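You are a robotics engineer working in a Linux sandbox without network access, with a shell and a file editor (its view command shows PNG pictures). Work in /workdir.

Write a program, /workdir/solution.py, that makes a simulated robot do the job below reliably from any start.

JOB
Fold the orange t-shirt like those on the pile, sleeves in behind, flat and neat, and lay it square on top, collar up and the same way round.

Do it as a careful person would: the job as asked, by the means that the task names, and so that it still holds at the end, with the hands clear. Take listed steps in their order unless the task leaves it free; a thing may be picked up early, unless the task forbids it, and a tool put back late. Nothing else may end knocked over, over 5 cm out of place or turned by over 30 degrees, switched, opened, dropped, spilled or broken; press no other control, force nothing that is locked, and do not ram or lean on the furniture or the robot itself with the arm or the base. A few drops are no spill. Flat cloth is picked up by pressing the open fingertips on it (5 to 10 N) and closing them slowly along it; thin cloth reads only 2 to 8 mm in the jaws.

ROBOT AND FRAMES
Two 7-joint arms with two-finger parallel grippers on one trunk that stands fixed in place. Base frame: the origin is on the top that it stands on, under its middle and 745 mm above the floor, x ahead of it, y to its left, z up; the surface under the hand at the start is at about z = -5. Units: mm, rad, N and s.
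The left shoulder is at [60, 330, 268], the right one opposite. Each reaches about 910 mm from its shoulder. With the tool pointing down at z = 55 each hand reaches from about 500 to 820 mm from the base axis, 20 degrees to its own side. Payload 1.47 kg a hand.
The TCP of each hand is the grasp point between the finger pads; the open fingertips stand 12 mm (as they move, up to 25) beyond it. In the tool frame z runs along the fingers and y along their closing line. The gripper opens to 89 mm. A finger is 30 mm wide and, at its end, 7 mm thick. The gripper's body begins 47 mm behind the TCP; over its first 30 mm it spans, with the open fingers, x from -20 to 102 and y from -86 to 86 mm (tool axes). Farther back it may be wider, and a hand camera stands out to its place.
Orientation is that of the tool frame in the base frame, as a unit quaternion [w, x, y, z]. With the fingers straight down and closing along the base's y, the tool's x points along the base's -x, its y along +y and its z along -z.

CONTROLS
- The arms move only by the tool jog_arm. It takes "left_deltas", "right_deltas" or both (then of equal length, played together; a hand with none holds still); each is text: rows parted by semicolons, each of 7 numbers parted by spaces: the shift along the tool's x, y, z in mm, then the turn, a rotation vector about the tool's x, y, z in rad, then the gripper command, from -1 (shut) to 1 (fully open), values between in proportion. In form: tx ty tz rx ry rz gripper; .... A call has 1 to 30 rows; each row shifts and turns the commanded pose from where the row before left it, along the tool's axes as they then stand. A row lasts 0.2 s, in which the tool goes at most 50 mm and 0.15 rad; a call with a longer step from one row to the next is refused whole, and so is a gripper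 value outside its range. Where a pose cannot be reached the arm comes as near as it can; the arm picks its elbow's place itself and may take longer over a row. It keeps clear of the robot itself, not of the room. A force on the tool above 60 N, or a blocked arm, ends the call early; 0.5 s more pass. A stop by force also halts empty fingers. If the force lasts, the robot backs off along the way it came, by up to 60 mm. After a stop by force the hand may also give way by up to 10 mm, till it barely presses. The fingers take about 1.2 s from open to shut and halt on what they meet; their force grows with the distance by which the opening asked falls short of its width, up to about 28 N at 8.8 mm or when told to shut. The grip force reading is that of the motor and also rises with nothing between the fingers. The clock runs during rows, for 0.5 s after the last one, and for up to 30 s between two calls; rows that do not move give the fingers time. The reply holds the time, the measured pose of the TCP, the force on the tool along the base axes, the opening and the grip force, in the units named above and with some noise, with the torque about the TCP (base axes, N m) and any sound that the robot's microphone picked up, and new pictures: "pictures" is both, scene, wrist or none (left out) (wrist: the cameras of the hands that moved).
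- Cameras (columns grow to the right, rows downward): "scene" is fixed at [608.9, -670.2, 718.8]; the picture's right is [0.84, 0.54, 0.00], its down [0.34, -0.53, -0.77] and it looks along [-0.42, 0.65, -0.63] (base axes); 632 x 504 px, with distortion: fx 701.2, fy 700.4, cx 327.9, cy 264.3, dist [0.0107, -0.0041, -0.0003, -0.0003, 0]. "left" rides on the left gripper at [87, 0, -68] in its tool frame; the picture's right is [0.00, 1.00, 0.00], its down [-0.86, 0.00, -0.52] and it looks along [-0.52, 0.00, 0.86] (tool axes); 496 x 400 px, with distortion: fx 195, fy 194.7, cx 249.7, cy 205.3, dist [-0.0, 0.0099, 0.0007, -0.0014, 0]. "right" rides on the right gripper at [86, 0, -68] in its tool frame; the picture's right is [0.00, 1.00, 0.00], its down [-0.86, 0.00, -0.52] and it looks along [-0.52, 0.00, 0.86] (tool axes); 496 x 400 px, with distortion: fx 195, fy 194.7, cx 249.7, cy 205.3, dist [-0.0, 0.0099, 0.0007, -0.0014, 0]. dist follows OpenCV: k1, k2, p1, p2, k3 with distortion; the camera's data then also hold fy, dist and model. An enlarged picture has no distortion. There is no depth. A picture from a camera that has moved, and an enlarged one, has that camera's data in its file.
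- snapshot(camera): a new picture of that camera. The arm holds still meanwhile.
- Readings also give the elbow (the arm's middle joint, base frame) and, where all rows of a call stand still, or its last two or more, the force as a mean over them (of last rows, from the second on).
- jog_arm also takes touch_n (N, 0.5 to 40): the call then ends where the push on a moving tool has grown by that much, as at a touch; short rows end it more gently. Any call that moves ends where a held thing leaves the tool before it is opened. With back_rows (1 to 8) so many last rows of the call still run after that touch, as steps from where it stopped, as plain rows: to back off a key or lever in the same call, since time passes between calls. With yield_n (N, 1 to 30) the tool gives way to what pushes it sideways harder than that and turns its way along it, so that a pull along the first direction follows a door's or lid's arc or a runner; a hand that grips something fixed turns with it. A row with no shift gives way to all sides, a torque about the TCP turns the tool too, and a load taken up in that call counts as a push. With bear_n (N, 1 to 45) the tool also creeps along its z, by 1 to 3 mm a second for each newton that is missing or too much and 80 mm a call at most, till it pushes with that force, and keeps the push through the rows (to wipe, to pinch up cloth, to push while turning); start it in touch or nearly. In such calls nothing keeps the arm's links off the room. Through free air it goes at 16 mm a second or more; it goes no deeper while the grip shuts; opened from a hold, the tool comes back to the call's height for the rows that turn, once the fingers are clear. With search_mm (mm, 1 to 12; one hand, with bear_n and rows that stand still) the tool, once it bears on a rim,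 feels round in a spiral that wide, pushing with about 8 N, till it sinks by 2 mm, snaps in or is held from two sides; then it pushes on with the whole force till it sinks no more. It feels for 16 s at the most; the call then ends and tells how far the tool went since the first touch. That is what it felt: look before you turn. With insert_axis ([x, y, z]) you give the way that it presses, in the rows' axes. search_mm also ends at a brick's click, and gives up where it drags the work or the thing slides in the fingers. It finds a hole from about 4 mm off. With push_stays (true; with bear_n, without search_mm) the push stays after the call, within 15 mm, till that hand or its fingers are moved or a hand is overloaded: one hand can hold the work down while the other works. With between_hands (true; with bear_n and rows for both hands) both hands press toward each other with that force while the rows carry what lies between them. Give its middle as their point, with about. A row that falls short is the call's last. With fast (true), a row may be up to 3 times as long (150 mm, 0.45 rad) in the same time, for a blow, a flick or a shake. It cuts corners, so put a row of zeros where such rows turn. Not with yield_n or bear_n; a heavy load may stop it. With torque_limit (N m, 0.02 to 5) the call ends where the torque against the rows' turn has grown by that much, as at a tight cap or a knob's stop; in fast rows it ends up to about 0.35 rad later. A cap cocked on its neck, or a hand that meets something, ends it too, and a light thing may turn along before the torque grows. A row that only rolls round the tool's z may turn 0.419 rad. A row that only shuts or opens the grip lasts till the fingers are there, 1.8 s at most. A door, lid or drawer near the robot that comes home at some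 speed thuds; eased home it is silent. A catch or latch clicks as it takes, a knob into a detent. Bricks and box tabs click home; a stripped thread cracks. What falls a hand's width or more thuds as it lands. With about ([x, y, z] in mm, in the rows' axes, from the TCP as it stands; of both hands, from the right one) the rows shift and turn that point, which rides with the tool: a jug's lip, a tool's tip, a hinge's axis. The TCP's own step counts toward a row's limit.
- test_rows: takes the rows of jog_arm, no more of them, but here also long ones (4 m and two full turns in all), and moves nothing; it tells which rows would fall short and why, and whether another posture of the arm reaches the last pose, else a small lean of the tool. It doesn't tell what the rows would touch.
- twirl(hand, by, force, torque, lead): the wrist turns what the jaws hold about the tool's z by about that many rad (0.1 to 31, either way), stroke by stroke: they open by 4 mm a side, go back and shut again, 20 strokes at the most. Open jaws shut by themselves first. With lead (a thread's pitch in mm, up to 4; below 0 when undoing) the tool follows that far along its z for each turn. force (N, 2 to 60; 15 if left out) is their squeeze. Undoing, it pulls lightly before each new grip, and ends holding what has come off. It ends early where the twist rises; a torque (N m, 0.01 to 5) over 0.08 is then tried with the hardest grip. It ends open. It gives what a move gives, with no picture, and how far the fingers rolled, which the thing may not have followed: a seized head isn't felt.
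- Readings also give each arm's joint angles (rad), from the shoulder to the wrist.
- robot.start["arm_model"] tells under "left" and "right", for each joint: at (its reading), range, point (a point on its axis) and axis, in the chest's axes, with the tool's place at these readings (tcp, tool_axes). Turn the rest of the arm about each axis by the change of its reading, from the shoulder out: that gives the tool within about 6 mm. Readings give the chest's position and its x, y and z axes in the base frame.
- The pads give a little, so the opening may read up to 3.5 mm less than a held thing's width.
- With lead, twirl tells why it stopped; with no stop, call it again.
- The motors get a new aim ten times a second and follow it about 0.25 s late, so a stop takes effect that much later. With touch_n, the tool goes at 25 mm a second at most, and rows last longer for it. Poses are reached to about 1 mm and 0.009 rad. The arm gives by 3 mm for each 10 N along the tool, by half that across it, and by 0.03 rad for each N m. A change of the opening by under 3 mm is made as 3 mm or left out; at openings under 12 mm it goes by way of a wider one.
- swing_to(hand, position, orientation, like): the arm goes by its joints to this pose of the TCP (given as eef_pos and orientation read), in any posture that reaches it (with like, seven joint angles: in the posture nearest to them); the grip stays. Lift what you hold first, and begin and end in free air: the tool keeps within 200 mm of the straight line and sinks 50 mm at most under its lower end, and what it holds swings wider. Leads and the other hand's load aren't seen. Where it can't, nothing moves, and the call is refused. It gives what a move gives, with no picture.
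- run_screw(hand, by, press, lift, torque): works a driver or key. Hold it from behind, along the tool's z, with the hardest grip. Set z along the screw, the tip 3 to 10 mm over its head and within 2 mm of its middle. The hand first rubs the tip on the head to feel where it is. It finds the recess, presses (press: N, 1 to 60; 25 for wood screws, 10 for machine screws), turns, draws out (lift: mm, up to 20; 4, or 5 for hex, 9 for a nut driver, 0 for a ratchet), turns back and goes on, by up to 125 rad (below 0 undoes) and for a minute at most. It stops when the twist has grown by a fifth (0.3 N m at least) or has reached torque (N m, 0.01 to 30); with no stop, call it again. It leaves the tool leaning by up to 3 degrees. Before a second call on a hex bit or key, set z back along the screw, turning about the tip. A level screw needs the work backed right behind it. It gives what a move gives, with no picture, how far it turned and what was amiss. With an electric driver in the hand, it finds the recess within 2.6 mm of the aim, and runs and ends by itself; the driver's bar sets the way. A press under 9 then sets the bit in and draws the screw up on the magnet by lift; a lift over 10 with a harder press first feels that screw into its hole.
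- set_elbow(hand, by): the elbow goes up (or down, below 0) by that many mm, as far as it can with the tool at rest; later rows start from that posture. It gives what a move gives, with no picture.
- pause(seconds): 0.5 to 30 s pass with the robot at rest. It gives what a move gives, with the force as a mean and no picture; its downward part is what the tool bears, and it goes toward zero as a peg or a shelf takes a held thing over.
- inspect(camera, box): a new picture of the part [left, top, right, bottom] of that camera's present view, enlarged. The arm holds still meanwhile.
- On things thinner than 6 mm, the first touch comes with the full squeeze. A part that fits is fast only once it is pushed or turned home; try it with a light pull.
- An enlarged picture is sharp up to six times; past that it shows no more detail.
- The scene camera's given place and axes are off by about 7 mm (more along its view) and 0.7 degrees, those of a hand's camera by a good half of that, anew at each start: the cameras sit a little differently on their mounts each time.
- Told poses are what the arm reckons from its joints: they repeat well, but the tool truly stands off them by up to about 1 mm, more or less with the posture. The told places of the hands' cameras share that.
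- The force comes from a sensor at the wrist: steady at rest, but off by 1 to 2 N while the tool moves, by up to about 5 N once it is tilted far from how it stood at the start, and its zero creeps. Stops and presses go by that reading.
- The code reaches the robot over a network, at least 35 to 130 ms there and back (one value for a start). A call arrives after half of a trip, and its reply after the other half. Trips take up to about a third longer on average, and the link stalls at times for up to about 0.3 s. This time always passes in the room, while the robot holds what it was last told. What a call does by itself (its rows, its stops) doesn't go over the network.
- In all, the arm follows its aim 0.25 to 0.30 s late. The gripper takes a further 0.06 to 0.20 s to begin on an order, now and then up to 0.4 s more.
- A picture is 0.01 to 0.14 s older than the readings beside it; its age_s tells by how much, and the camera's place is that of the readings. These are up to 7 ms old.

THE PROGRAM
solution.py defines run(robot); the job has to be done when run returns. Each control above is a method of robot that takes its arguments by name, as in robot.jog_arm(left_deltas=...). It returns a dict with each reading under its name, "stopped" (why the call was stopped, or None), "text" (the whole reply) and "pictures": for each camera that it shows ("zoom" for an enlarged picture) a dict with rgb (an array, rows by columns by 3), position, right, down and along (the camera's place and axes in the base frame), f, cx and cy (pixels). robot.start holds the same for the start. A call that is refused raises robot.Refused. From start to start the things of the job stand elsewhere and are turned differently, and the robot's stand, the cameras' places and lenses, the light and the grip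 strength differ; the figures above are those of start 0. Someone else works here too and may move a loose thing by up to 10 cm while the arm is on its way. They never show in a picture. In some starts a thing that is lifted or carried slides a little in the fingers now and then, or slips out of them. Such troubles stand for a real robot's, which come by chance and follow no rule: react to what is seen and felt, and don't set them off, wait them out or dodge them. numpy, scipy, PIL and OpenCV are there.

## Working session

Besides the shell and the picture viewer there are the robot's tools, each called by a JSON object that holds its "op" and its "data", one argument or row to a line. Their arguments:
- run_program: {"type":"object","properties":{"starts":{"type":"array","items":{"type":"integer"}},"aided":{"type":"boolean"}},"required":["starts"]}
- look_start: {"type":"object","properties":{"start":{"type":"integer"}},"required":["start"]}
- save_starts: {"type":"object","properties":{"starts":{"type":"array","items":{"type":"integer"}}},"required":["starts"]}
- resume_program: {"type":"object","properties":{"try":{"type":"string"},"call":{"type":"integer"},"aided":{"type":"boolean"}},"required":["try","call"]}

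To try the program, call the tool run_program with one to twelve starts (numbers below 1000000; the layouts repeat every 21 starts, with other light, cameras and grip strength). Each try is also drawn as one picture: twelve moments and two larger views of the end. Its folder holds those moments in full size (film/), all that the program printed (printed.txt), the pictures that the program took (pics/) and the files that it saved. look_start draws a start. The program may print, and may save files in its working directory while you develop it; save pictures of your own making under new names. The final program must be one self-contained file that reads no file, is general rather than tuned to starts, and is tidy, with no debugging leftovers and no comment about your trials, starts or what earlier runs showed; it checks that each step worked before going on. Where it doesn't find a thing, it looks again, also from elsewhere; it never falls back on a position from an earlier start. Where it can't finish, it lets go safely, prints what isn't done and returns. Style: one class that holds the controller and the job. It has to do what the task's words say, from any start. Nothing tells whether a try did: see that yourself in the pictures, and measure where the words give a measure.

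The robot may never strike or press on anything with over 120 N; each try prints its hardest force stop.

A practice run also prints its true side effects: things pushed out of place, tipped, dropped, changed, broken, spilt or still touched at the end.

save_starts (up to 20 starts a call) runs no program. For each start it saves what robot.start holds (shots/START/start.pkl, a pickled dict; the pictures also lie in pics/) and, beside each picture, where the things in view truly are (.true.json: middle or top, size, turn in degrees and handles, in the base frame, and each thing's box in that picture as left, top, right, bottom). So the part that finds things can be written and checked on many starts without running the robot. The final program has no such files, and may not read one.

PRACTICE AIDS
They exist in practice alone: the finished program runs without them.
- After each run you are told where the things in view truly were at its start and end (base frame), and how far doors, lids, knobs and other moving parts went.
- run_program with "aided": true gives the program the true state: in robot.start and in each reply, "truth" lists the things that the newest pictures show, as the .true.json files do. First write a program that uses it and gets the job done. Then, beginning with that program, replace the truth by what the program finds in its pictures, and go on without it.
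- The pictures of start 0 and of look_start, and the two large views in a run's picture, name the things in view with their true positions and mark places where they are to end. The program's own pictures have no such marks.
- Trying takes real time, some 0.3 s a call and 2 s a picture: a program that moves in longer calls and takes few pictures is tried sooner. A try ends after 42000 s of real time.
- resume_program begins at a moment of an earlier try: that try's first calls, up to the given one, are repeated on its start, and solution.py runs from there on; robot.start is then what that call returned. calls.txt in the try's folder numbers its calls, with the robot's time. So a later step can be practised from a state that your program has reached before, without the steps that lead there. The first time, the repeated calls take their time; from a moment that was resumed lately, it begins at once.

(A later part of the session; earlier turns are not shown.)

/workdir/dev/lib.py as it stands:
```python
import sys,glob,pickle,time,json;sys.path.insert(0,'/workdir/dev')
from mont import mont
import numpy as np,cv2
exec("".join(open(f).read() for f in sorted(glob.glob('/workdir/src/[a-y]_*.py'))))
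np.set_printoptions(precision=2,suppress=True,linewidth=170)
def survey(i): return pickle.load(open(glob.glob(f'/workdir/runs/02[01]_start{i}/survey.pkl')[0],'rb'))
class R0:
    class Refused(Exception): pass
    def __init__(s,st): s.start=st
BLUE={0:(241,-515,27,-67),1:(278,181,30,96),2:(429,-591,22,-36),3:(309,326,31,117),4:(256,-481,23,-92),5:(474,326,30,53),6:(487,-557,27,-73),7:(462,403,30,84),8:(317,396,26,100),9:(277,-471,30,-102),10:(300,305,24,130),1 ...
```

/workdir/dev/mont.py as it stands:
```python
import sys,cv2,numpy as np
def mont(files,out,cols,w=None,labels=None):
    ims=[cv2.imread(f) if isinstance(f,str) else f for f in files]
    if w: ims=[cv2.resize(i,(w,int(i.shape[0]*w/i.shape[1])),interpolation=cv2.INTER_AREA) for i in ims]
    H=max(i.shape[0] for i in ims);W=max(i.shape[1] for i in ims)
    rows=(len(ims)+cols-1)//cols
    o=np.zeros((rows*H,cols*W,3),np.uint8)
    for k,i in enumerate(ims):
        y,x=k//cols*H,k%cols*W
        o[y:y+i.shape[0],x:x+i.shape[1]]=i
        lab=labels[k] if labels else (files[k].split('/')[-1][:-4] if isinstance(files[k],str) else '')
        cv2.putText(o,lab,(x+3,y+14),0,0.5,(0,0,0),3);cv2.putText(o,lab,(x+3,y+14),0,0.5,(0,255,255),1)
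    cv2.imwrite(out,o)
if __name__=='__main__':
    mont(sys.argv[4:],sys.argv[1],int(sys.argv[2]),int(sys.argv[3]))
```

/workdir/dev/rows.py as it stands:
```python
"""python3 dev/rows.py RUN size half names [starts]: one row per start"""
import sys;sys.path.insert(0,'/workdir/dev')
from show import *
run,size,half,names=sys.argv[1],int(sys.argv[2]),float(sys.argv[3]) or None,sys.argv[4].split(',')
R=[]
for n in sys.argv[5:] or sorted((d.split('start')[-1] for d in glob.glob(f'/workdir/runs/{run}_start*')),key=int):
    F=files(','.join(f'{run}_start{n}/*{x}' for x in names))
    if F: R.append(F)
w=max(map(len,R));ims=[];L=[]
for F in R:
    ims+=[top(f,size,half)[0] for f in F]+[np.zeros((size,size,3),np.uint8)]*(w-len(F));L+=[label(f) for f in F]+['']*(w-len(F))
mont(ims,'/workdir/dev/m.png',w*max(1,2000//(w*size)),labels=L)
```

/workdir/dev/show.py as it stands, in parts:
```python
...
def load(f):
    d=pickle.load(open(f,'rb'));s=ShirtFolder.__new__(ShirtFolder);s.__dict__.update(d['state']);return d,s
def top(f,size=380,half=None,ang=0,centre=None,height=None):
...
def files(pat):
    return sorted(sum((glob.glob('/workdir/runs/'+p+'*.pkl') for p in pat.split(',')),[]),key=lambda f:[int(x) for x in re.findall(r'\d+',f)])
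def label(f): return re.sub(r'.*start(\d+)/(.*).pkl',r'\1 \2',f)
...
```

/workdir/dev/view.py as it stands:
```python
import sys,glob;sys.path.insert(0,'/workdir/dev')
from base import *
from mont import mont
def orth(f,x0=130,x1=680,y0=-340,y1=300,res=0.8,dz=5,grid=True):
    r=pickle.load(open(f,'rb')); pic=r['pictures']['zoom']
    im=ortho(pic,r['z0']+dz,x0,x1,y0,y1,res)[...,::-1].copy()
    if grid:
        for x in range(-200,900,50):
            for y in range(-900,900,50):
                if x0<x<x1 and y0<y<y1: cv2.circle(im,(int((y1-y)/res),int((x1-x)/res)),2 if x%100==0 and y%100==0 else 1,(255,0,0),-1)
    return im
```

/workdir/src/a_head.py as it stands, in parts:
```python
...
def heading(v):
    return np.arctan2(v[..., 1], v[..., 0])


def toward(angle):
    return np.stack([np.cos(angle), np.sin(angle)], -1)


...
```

View /workdir/dev/m.png

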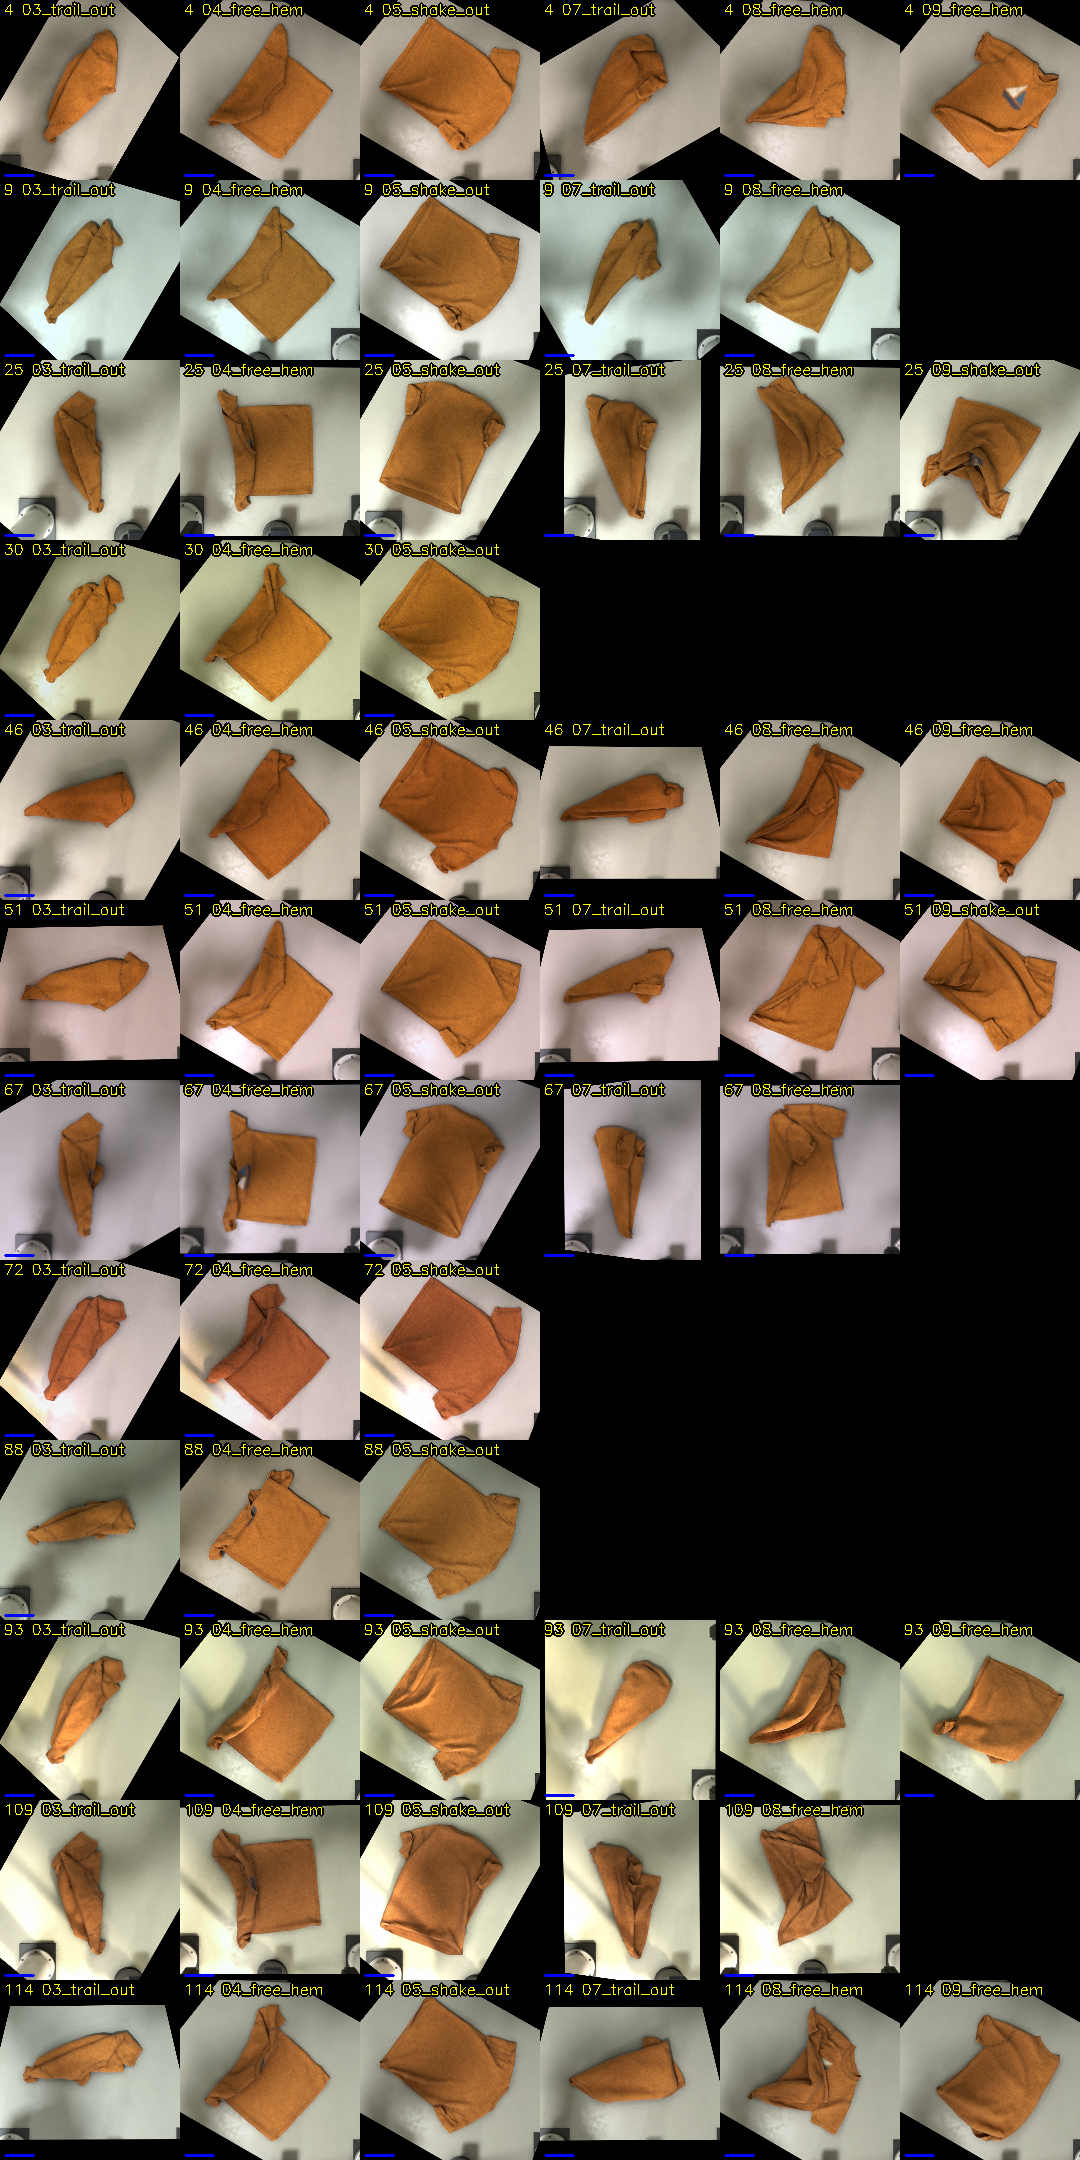

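```bash
cd /workdir && python3 - <<'EOF'
import sys;sys.path.insert(0,'dev')
from show import *
F=files('024_*/05_shake');ims=[]
for f in F:
    d,s=load(f);t=[x for x in d['truth'] if x['name'].startswith('orange')][0];o=np.array(t['own_corners'])[:,:2]
    a=heading(np.array(t['neck'][:2])-o[:2].mean(0));c=o[:2].mean(0)+215*toward(a)
    im,px,_,_=top(f,460,270,a,c)
    for p in px(o): cv2.circle(im,tuple(map(int,p)),3,(255,0,0),-1)
    ims.append(im)
mont(ims,'dev/m.png',4,labels=[label(f) for f in F])
EOF
sed -n 34,52p runs/024_start9/log.txt | cut -c1-200
```

```text
#30 [766s t=None] HOLD room=20 left:[101.0, -65.0] yaw=-0.8 tilt=0.50 right:[301.0, -261.0] yaw=-0.8 tilt=0.30
#31 [768s t=96.2]   move<travel<approach  103 -65 123 o=29.6 F=-0 0 0 j3=0.8 j5=0.1 j7=0.6 | 300 -261 123 o=29.6 F=-0 0 -0 j3=-0.5 j5=-0.4 j7=1.4
#32 [786s t=98.2]   move<take_hold<take_hold  100 -65 26 o=29.6 F=0 0 2 j3=0.7 j5=-0.4 j7=1.0 | 305 -261 28 o=29.6 F=-1 1 4 j3=-0.7 j5=-0.3 j7=1.3
#33 [831s t=100.7]   move<take_hold<take_hold  102 -66 26 o=2.4 F=0 1 8 j3=0.7 j5=-0.4 j7=1.0 | 304 -260 27 o=2.4 F=0 1 6 j3=-0.7 j5=-0.3 j7=1.3
#34 [941s t=105.0]   move<shake_out<spread  162 -33 481 o=2.4 F=0 0 -0 j3=0.6 j5=0.2 j7=0.5 | 384 -195 480 o=2.4 F=-0 0 -0 j3=-0.4 j5=-0.1 j7=1.2
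#35 [987s t=107.1]   move<shake_out<spread  159 -32 483 o=2.4 F=0 0 -0 j3=0.6 j5=0.2 j7=0.5 | 384 -196 484 o=2.4 F=-0 0 -0 j3=-0.4 j5=-0.1 j7=1.2
#36 [1101s t=113.0]   move<shake_out<spread  398 301 103 o=26.4 F=0 -0 -1 j3=-0.3 j5=0.4 j7=-1.0 | 615 127 106 o=26.4 F=0 0 -0 j3=-0.4 j5=0.3 j7=1.2
#37 [1105s t=117.5]   move<travel<approach  311 67 492 o=88.4 F=0 -0 -0 j3=0.4 j5=0.2 j7=0.1 | 249 -137 442 o=88.8 F=-0 0 0 j3=-0.2 j5=-0.1 j7=1.5
#38 [1107s t=119.8]   straighten<look<look  310 68 492 o=88.4 F=0 -0 -0 j3=0.1 j5=-0.1 j7=0.3 | 249 -137 442 o=88.8 F=-0 0 -0 j3=-0.2 j5=-0.1 j7=1.5
#39 [1108s t=None] LOOK 05_shake_out z=-1.8 own=[[371, 281, 12], [623, 105, 10], [445, -194, 13], [194, 17, 25]] neck=[268, -151, 3] open=0.91 top=41.0
#39 [1108s t=None] RETRY the shirt does not lie flat on its face
#40 [1110s t=122.2]   move<let_go<spread  310 68 492 o=49.6 F=0 -0 -0 j3=0.1 j5=-0.1 j7=0.3 | 248 -136 444 o=50.0 F=-0 0 0 j3=-0.2 j5=-0.1 j7=1.5
#41 [1110s t=123.1]   move<let_go<spread  309 68 492 o=49.6 F=0 -0 -0 j3=0.1 j5=-0.1 j7=0.3 | 248 -136 444 o=50.0 F=-0 0 0 j3=-0.2 j5=-0.1 j7=1.5
#42 [1120s t=129.8]   move<travel<approach  321 74 492 o=88.4 F=-0 -0 -0 j3=0.0 j5=-0.0 j7=0.3 | 248 -137 444 o=88.8 F=-0 0 -0 j3=-0.2 j5=-0.1 j7=1.5
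#43 [1122s t=None] LOOK 06_spread z=-1.8 own=[[371, 281, 12], [623, 105, 10], [445, -194, 13], [194, 17, 25]] neck=[268, -151, 3] open=0.91 top=41.0
#43 [1122s t=None] HOLD room=57 left:[376.0, 270.0] yaw=-1.5 tilt=0.00
#44 [1125s t=133.4]   move<travel<approach  376 271 122 o=28.4 F=0 0 -0 j3=-0.6 j5=-0.3 j7=-1.1 | 309 -225 443 o=88.8 F=-0 0 -0 j3=-0.3 j5=-0.2 j7=1.6
#45 [1131s t=134.7]   move<take_hold<take_hold  376 270 26 o=28.4 F=0 0 0 j3=-0.7 j5=-0.1 j7=-1.3 | 309 -225 443 o=88.8 F=-0 0 0 j3=-0.3 j5=-0.2 j7=1.6
#46 [1184s t=137.3]   move<take_hold<take_hold  378 270 25 o=2.8 F=0 0 7 j3=-0.7 j5=-0.0 j7=-1.3 | 308 -225 443 o=88.8 F=-0 1 0 j3=-0.3 j5=-0.2 j7=1.6
```

View /workdir/dev/m.png

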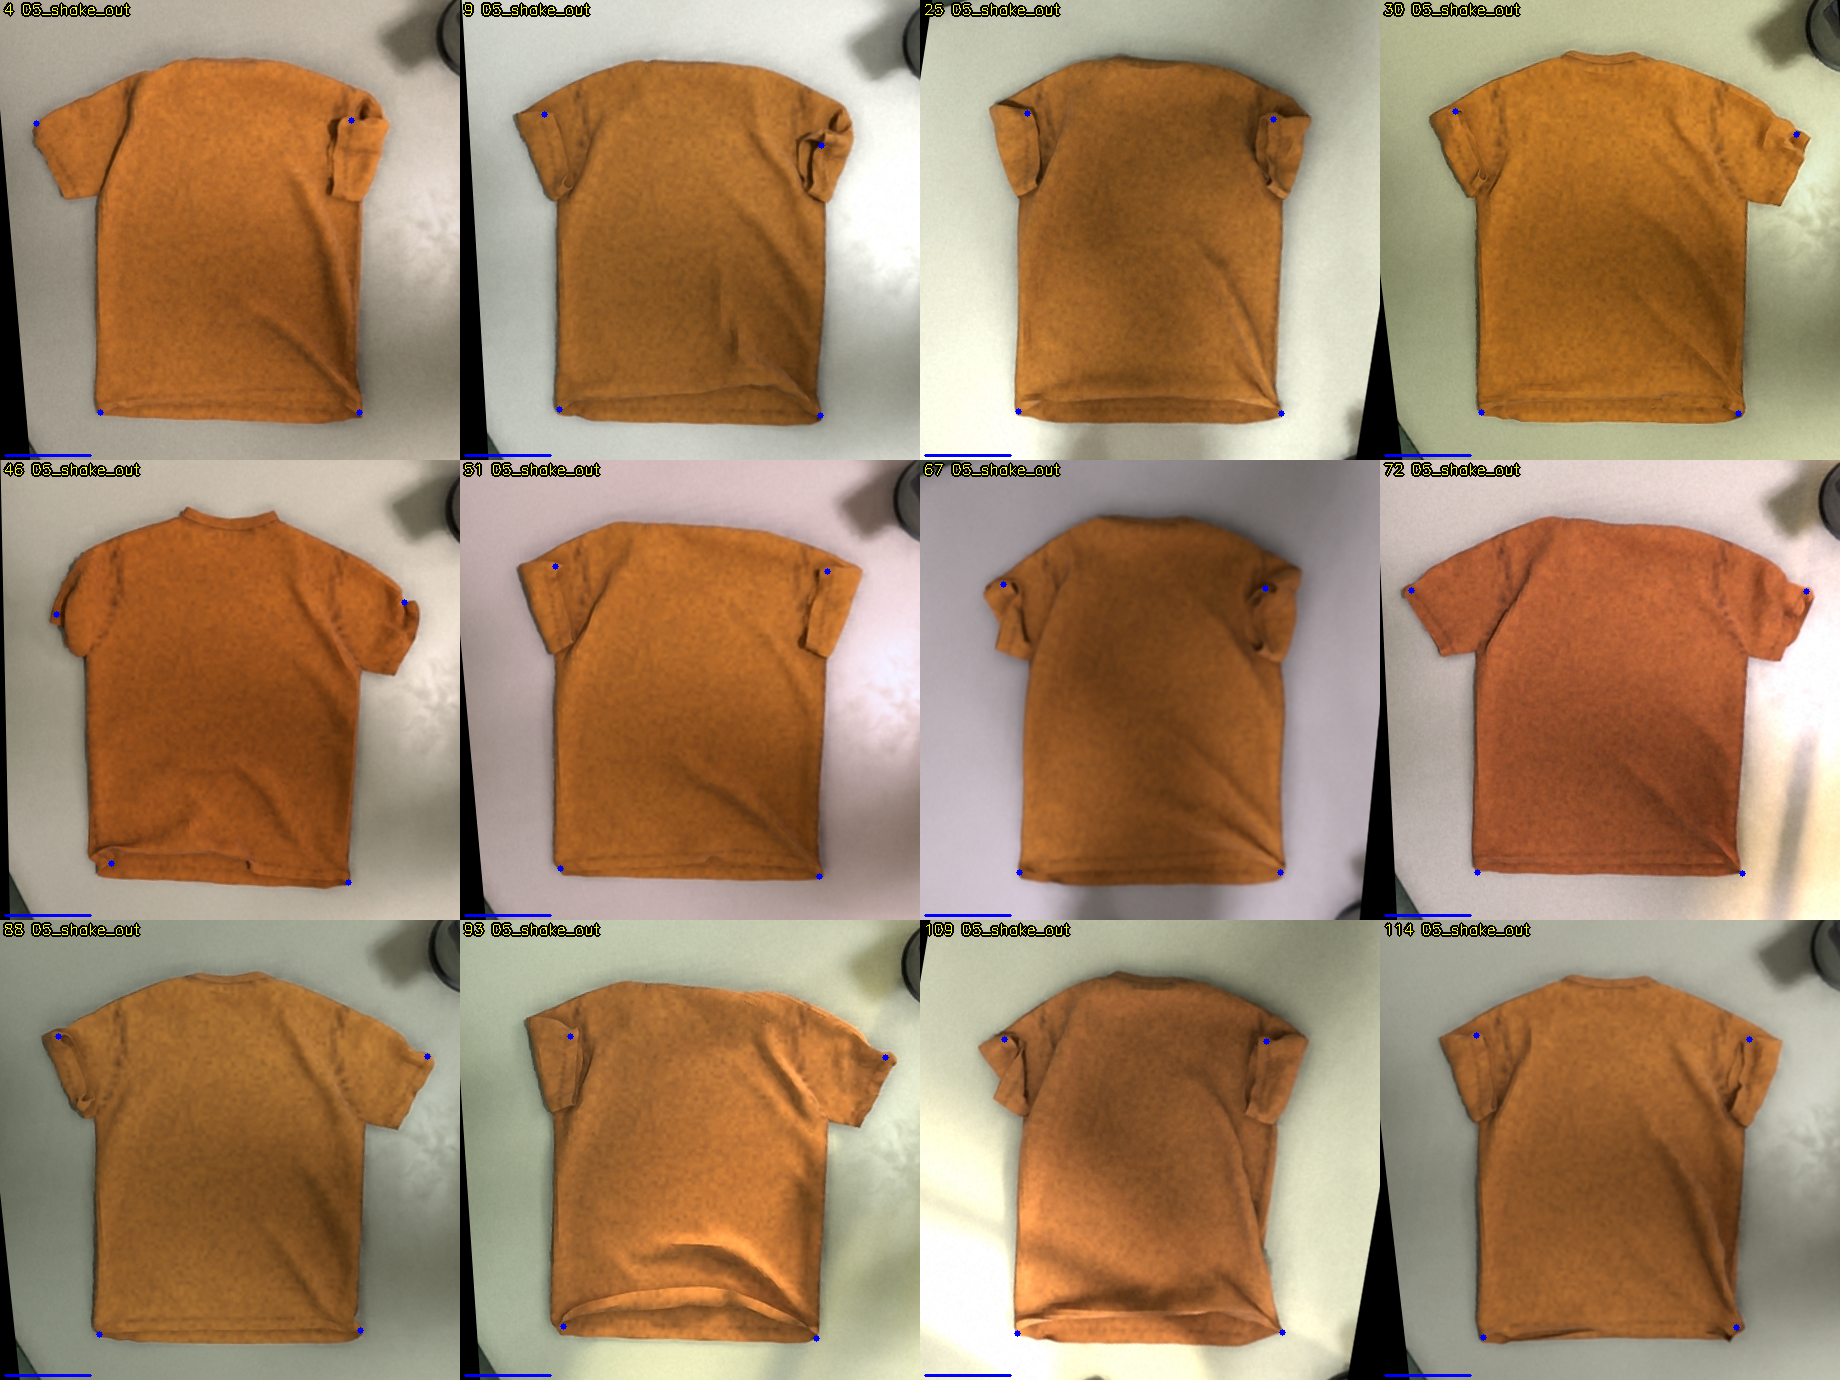

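```bash
cd /workdir && python3 - <<'EOF'
import sys;sys.path.insert(0,'dev')
from view import *
N=[0,4,9,16,21,25,30,37,42,46,51,58];ims=[];L=[]
for half in (N[:6],N[6:]):
  for it in range(3):
    for n in half:
        k=N.index(n)
        try: ims.append(orth(f'runs/019_start{n}/b_flat{it}.pkl',150,650,-280,280,1.9,grid=False))
        except Exception as e: ims.append(np.zeros((10,10,3),np.uint8))
        L.append(f'{n} it{it} lift{k%3} lay{(k//3+it)%4}')
mont(ims,'dev/m.png',6,labels=L)
EOF
```

```text
(no output)
```

View /workdir/dev/m.png

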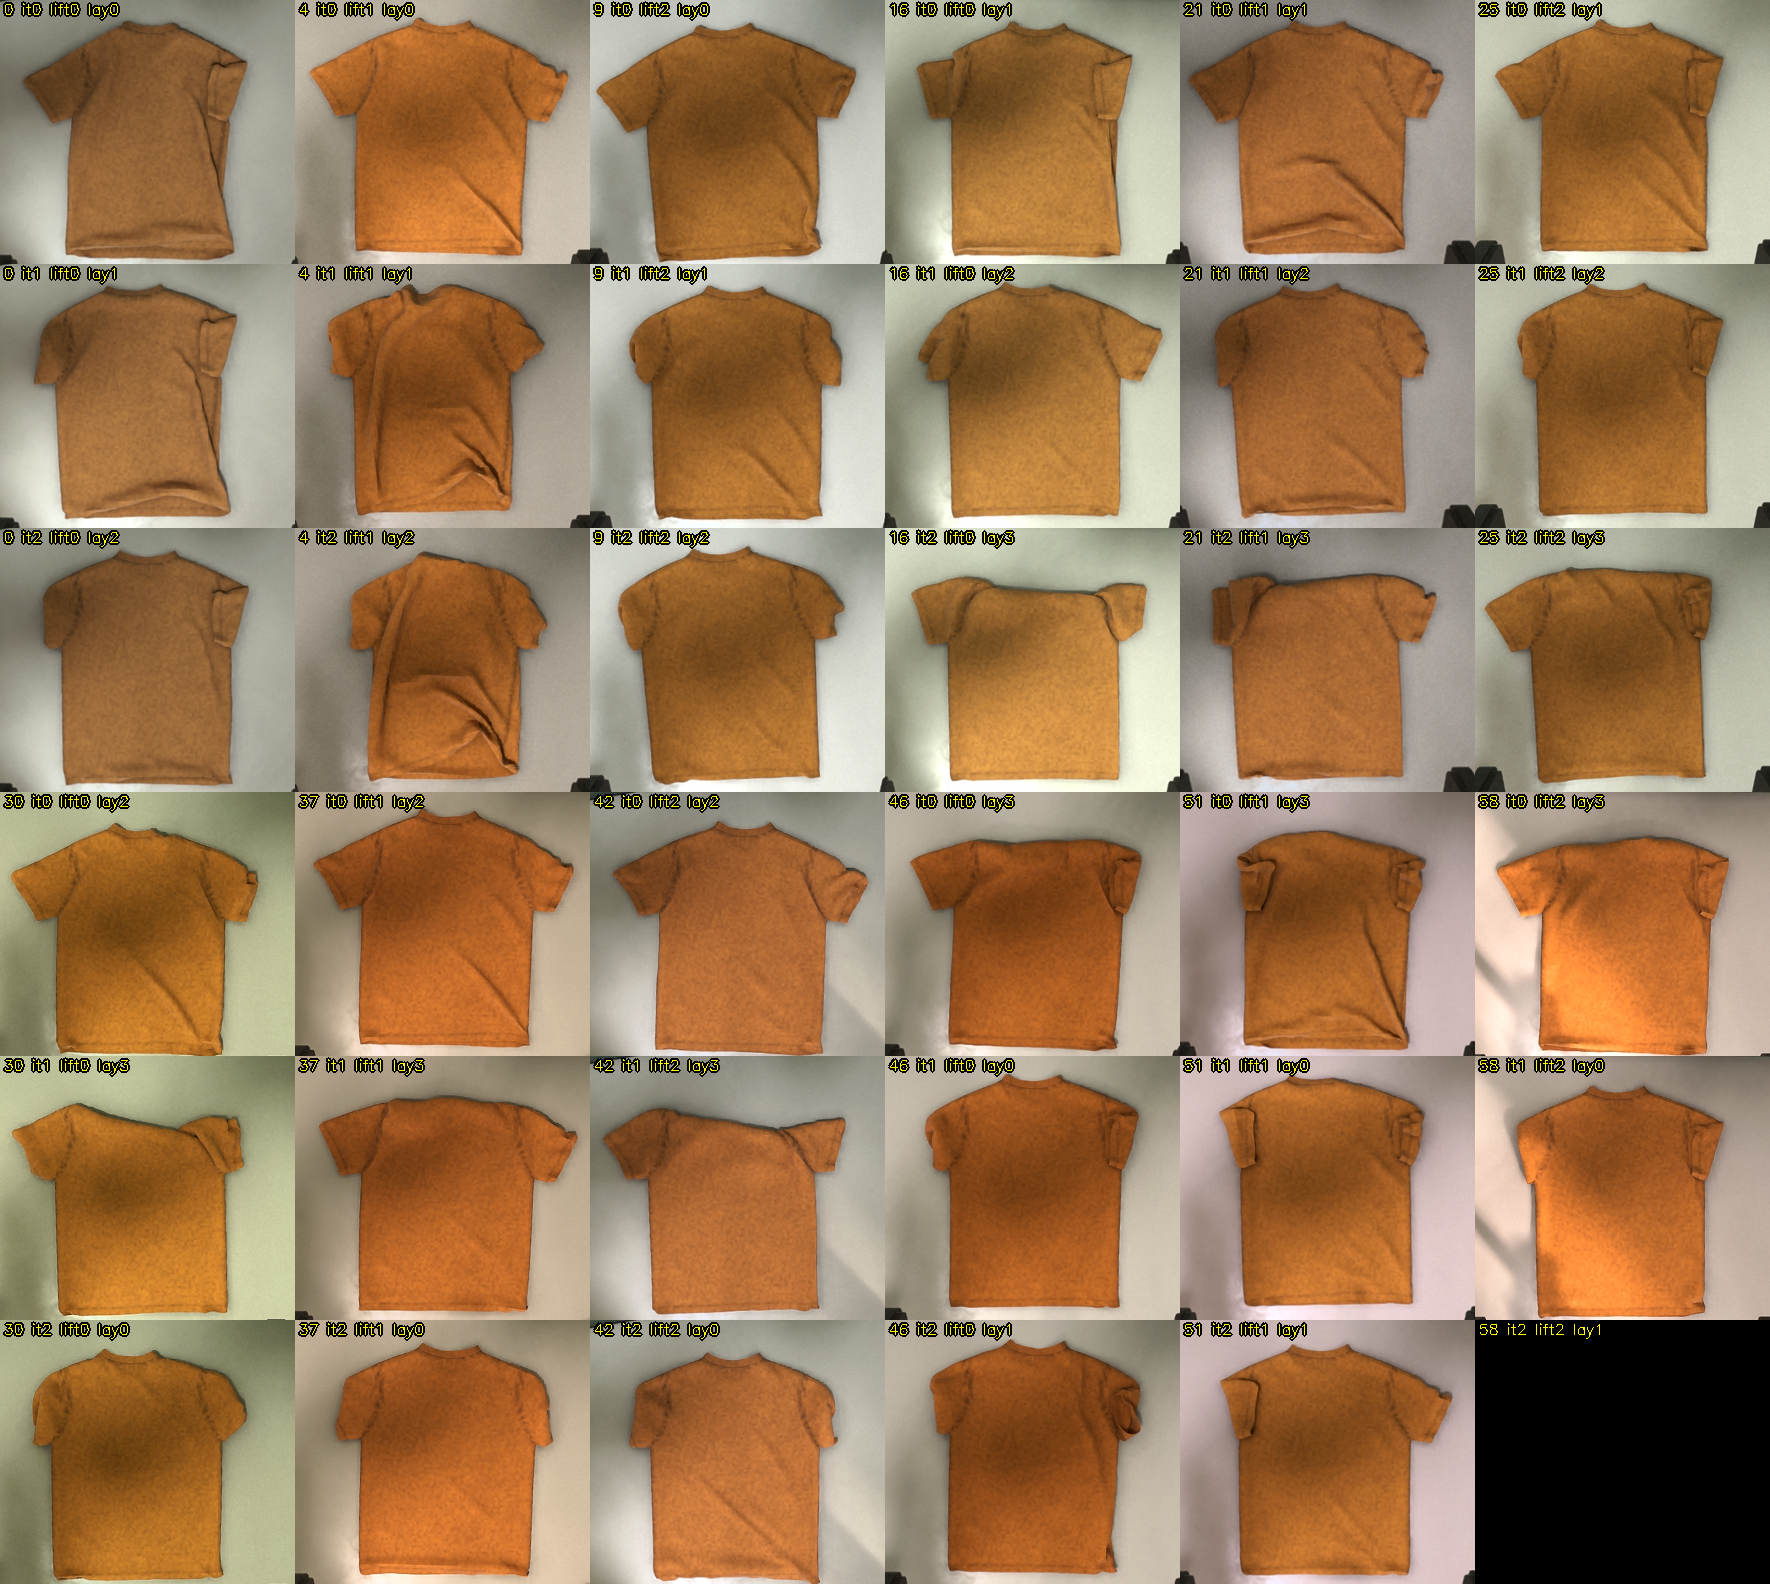

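```bash
cd /workdir && python3 dev/rows.py 024 300 0 fold,stack; for n in 30 72 88; do head -1 runs/024_start$n/log.txt; grep -E "FALLB|gap|LOOK.*(fold|stack)" runs/024_start$n/log.txt | sed 's/own=.*open/open/'; done
```

```text
#0 [0s t=0.0] {'tilt': 0, 'sides': ({'one': (1, 0)}, {'one': (1, 0)}), 'down': {'y': 80, 'twist': 1.0, 'splay': 0.2}, 'slide': {'op': 56, 'i': 6, 'tilt': 0}}
#44 [1298s t=None] LOOK 06_fold_sides z=-1.8 open=0.78 top=31.0
#52 [1435s t=None] LOOK 07_fold_sides z=-1.8 open=0.76 top=36.0
#52 [1435s t=None] gap 16
#59 [1608s t=None] LOOK 08_fold_sides z=-1.8 open=0.56 top=36.0
#61 [1609s t=None] LOOK 09_fold_sides z=-1.8 open=0.56 top=36.0
#61 [1609s t=None] gap 20
#68 [1873s t=None] LOOK 10_fold_in_half z=-1.8 open=0.35 top=38.0
#70 [1875s t=None] LOOK 11_fold_in_half z=-1.8 open=0.35 top=38.0
#77 [2170s t=None] LOOK 12_stack z=-1.8 open=0.31 top=77.0
#0 [0s t=0.0] {'tilt': 0, 'sides': ({'yaw': (-0.8, -0.8), 'along': 60}, {'yaw': (-0.8, -0.8), 'along': 60}), 'down': {'y': 0, 'din': 8, 'op': 40, 'dend': 35}, 'slide': {'op': 56, 'i': 6, 'tilt': 2}}
#44 [1427s t=None] LOOK 06_fold_sides z=-2.2 open=0.67 top=36.0
#44 [1427s t=None] gap 33
#0 [0s t=0.0] {'tilt': 1, 'sides': ({'yaw': (1.5707963267948966, 1.5707963267948966)}, {'yaw': (1.5707963267948966, 1.5707963267948966)}), 'down': {'y': 70, 'draw': 40}, 'slide': {'op': 56, 'i': 6, 'h': (80, 60, 16)}}
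#49 [1339s t=None] LOOK 06_fold_sides z=-8.2 open=0.72 top=26.0
#49 [1339s t=None] gap 21
#55 [1644s t=None] LOOK 07_fold_sides z=-8.2 open=0.45 top=32.0
#55 [1644s t=None] gap 35
#61 [1966s t=None] LOOK 08_fold_in_half z=-8.2 open=0.23 top=70.0
#69 [2246s t=None] LOOK 09_stack z=-8.2 open=0.32 top=91.0
#71 [2248s t=None] LOOK 10_stack z=-8.2 open=0.32 top=91.0
#73 [2251s t=None] LOOK 11_stack z=-8.2 open=0.32 top=91.0
```

View /workdir/dev/m.png

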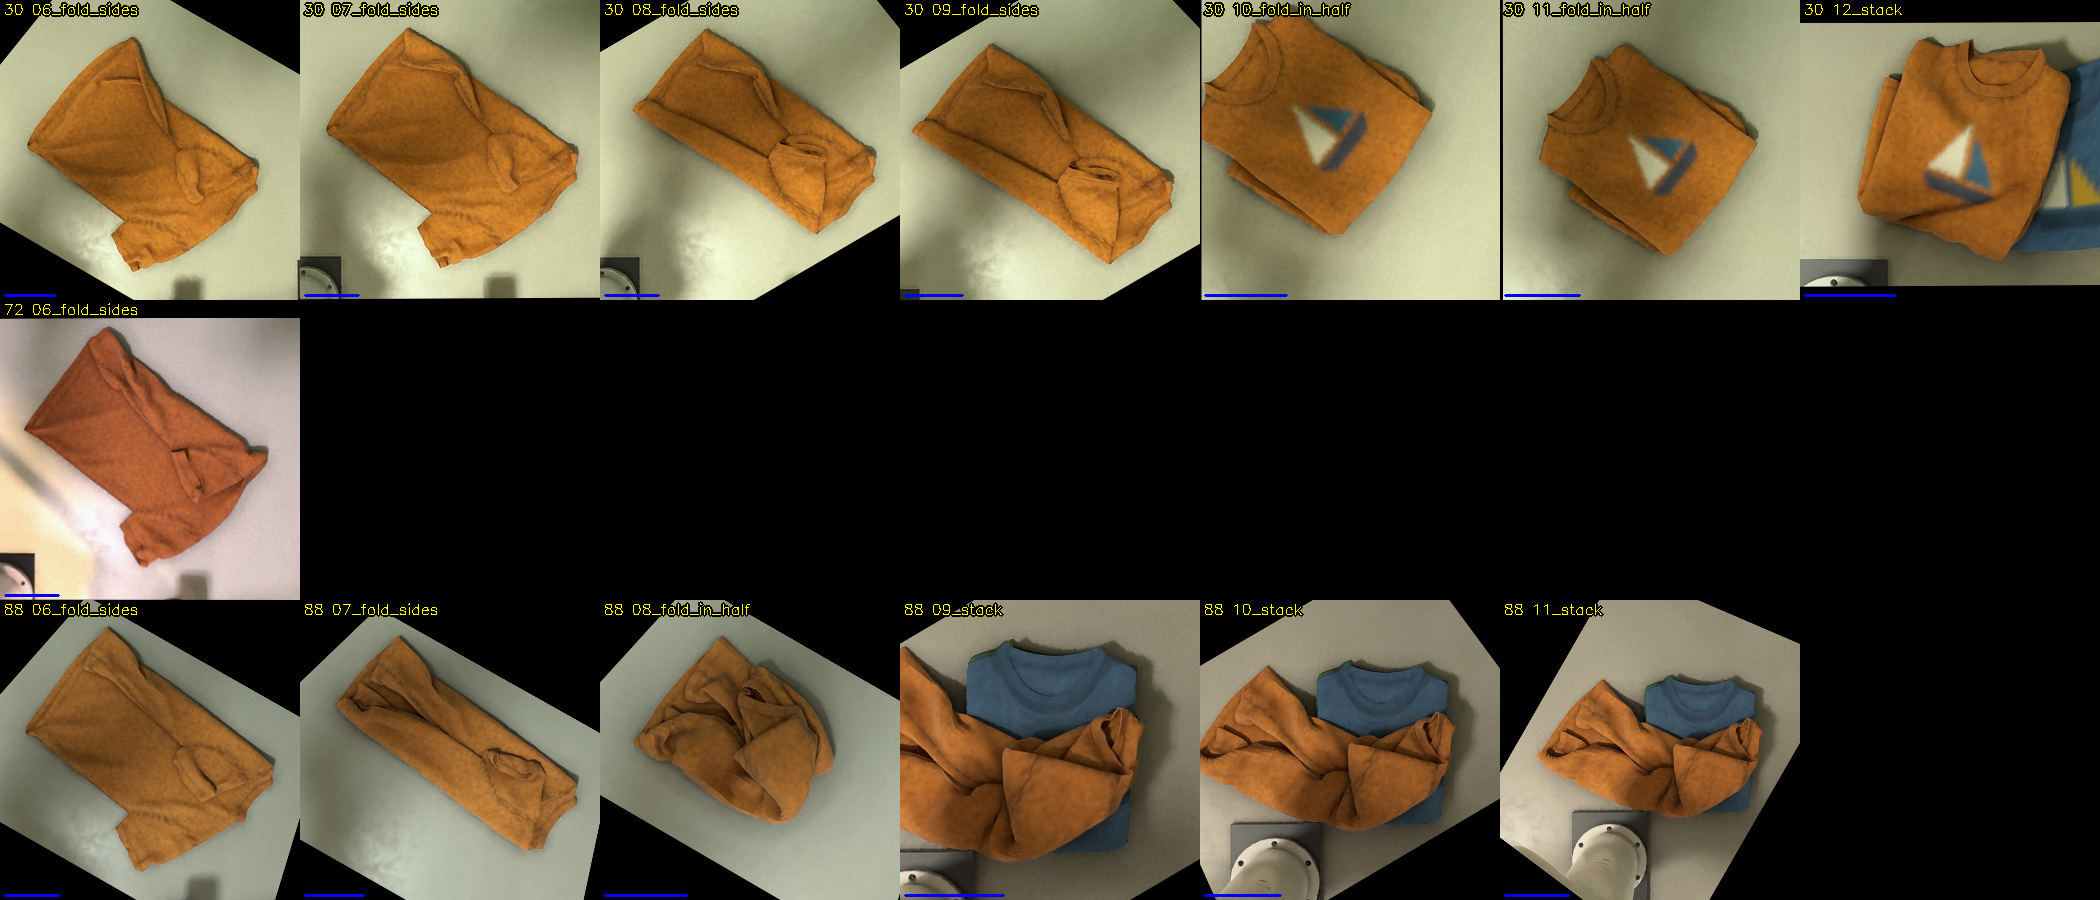

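```bash
cd /workdir && python3 - <<'EOF'
import sys;sys.path.insert(0,'dev')
from show import *
for f in files('024_start30/*'):
    d,s=load(f);print(label(f),s.pile,[(t['name'][:12],t['centre']) for t in d['truth'] if 'orange' not in t['name']])
EOF
tail -12 runs/024_start30/log.txt | cut -c1-190; sed -n '/#55/,/#61/p' runs/024_start88/log.txt | cut -c1-190;  sed -n '/#44/,/#48/p' runs/024_start72/log.txt | cut -c1-290
```

```text
30 01_see_pile [ 281.41 -469.56   -0.2 ] []
30 02_spread [ 274.28 -471.41   -0.2 ] []
30 03_trail_out [ 274.28 -471.41   -0.2 ] []
30 04_free_hem [ 274.28 -471.41   -0.2 ] []
30 05_shake_out [ 274.28 -471.41   -0.2 ] []
30 06_fold_sides [ 274.28 -471.41   -0.2 ] []
30 07_fold_sides [ 274.28 -471.41   -0.2 ] []
30 08_fold_sides [ 274.28 -471.41   -0.2 ] []
30 09_fold_sides [ 274.28 -471.41   -0.2 ] []
30 10_fold_in_half [ 274.28 -471.41   -0.2 ] []
30 11_fold_in_half [ 274.28 -471.41   -0.2 ] []
30 12_stack [ 274.28 -471.41   -0.2 ] []
#67 [1872s t=200.4]   straighten<look<look  435 190 492 o=88.8 F=0 -0 -0 j3=-0.1 j5=0.1 j7=-1.3 | 248 -138 441 o=88.4 F=0 0 -0 j3=0.2 j5=0.1 j7=0.2
#68 [1873s t=None] LOOK 10_fold_in_half z=-1.8 own=[[429, 243, 2], [518, 146, 7], [468, 224, 8], [522, 184, 4]] neck=[553, 258, 0] open=0.35 top=38.0
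#69 [1875s t=202.5]   move<travel<approach  470 232 493 o=88.8 F=0 -0 -0 j3=-0.1 j5=0.1 j7=-1.4 | 248 -137 443 o=88.4 F=0 -0 -0 j3=0.2 j5=0.1 j7=0.2
#70 [1875s t=None] LOOK 11_fold_in_half z=-1.8 own=[[429, 243, 2], [518, 146, 7], [468, 224, 8], [522, 184, 4]] neck=[553, 258, 0] open=0.35 top=38.0
#70 [1875s t=None] HOLD room=69 right:[556.0, 107.0] yaw=1.0 tilt=0.00
#71 [1878s t=206.1]   move<travel<approach  471 227 443 o=88.8 F=-0 0 -0 j3=-0.1 j5=-0.0 j7=-1.3 | 557 106 124 o=55.6 F=0 0 1 j3=0.3 j5=-0.2 j7=-0.1
#72 [1888s t=207.3]   move<take_hold<take_hold  471 227 443 o=88.8 F=0 0 -0 j3=-0.1 j5=-0.0 j7=-1.3 | 556 106 29 o=55.6 F=0 -1 3 j3=0.3 j5=-0.3 j7=-0.1
#73 [1953s t=210.0]   move<take_hold<take_hold  471 227 443 o=88.8 F=0 0 -0 j3=-0.1 j5=-0.0 j7=-1.3 | 555 110 32 o=4.8 F=-1 2 7 j3=0.3 j5=-0.3 j7=-0.1
#74 [2121s t=216.6]   move<stack<do_job  471 227 443 o=88.8 F=0 0 0 j3=-0.1 j5=-0.0 j7=-1.3 | 269 -497 90 o=4.8 F=0 0 -0 j3=-0.4 j5=-0.3 j7=-0.2
#75 [2167s t=219.7]   move<stack<do_job  471 227 443 o=88.8 F=0 0 0 j3=-0.1 j5=-0.0 j7=-1.3 | 251 -585 151 o=43.6 F=0 -0 0 j3=-0.6 j5=-0.3 j7=-0.5
#76 [2169s t=222.4]   move<travel<approach  470 228 443 o=88.8 F=0 0 -0 j3=-0.1 j5=-0.0 j7=-1.3 | 187 -472 492 o=88.8 F=1 -0 -0 j3=-0.2 j5=-0.2 j7=-0.5
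#77 [2170s t=None] LOOK 12_stack z=-1.8 own=[[347, -418, 2], [275, -530, 50], [326, -462, 25], [317, -516, 45]] neck=[391, -530, 23] open=0.31 top=77.0
#55 [1644s t=None] LOOK 07_fold_sides z=-8.2 own=[[470, 203, 11], [534, 160, 6], [270, -66, 10], [343, -106, 22]] neck=[257, -147, -6] open=0.45 top=32.0
#55 [1644s t=None] gap 35
#55 [1644s t=None] HOLD room=17 right:[308.0, -171.0] yaw=-0.7 tilt=0.43 left:[381.0, 143.0] yaw=-0.7 tilt=0.43
#56 [1649s t=173.4]   move<travel<approach  378 146 117 o=49.9 F=1 0 -0 j3=-0.3 j5=-0.1 j7=-0.1 | 310 -173 116 o=49.6 F=-1 -0 -0 j3=0.3 j5=0.3 j7=0.9
#57 [1662s t=174.6]   move<take_hold<take_hold  379 144 20 o=49.9 F=0 0 0 j3=-0.3 j5=0.3 j7=-0.4 | 312 -173 21 o=49.6 F=0 -1 2 j3=0.3 j5=0.4 j7=0.9
#58 [1817s t=181.1]   move<take_hold<take_hold  380 144 19 o=5.2 F=-0 2 7 j3=-0.3 j5=0.2 j7=-0.3 | 313 -172 22 o=3.6 F=1 1 7 j3=0.3 j5=0.4 j7=0.9
#59 [1945s t=186.7]   move<fold_in_half<do_job  434 218 103 o=23.6 F=-0 0 -0 j3=-0.6 j5=0.6 j7=-1.0 | 544 119 103 o=24.4 F=0 -0 0 j3=0.3 j5=-0.2 j7=1.5
#60 [1965s t=190.1]   move<travel<approach  369 153 487 o=88.8 F=0 0 -1 j3=-0.0 j5=-0.0 j7=0.0 | 246 -136 436 o=88.3 F=0 0 -0 j3=0.3 j5=0.2 j7=1.2
#61 [1966s t=None] LOOK 08_fold_in_half z=-8.2 own=[[467, 219, 12], [546, 175, 2], [426, 95, 56], [453, 82, 12]] neck=[504, 103, 28] open=0.23 top=70.0
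#44 [1427s t=None] LOOK 06_fold_sides z=-2.2 own=[[375, 282, 9], [530, 155, 7], [256, -44, 28], [121, 49, 18]] neck=[275, -141, 0] open=0.67 top=36.0
#44 [1427s t=None] gap 33
#44 [1427s t=None] HOLD room=17 left:[346.0, 226.0] yaw=0.1 tilt=0.00 right:[127.0, 57.0] yaw=0.1 tilt=0.00
#45 [1430s t=146.2]   move<travel<approach  346 229 121 o=21.4 F=-0 -0 1 j3=0.2 j5=0.1 j7=0.4 | 128 57 122 o=21.4 F=0 0 0 j3=0.1 j5=0.0 j7=1.2
#46 [1438s t=147.5]   move<take_hold<take_hold  348 227 27 o=21.4 F=-0 -0 3 j3=0.3 j5=0.1 j7=0.5 | 127 57 27 o=21.4 F=0 0 2 j3=0.0 j5=-0.0 j7=1.3
#47 [1621s t=154.0]   move<take_hold<take_hold  347 225 26 o=1.3 F=0 -1 7 j3=0.3 j5=0.1 j7=0.5 | 127 57 26 o=2.6 F=0 -1 7 j3=0.0 j5=-0.0 j7=1.3
#48 [1652s t=155.3]   move<fold_sides<do_job STOP stopped in row 4 (left hand): the held thing left the tool; the commanded pose is now the measured one 355 220 53 o=0.3 F=-0 -0 0 j3=0.3 j5=0.1 j7=0.4 | 152 37 86 o=2.6 F=0 0 -0 j3=0.0 j5=0.0 j7=1.2
```

```bash
cd /workdir && python3 - <<'EOF'
import sys;sys.path.insert(0,'dev')
from show import *
im=cv2.imread('runs/024_start30/film.png')[600:,640:]
mont([top(f,400,260)[0] for f in files('024_start30/01,024_start30/12')]+[im],'dev/m.png',3)
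EOF
```

```text
(no output)
```

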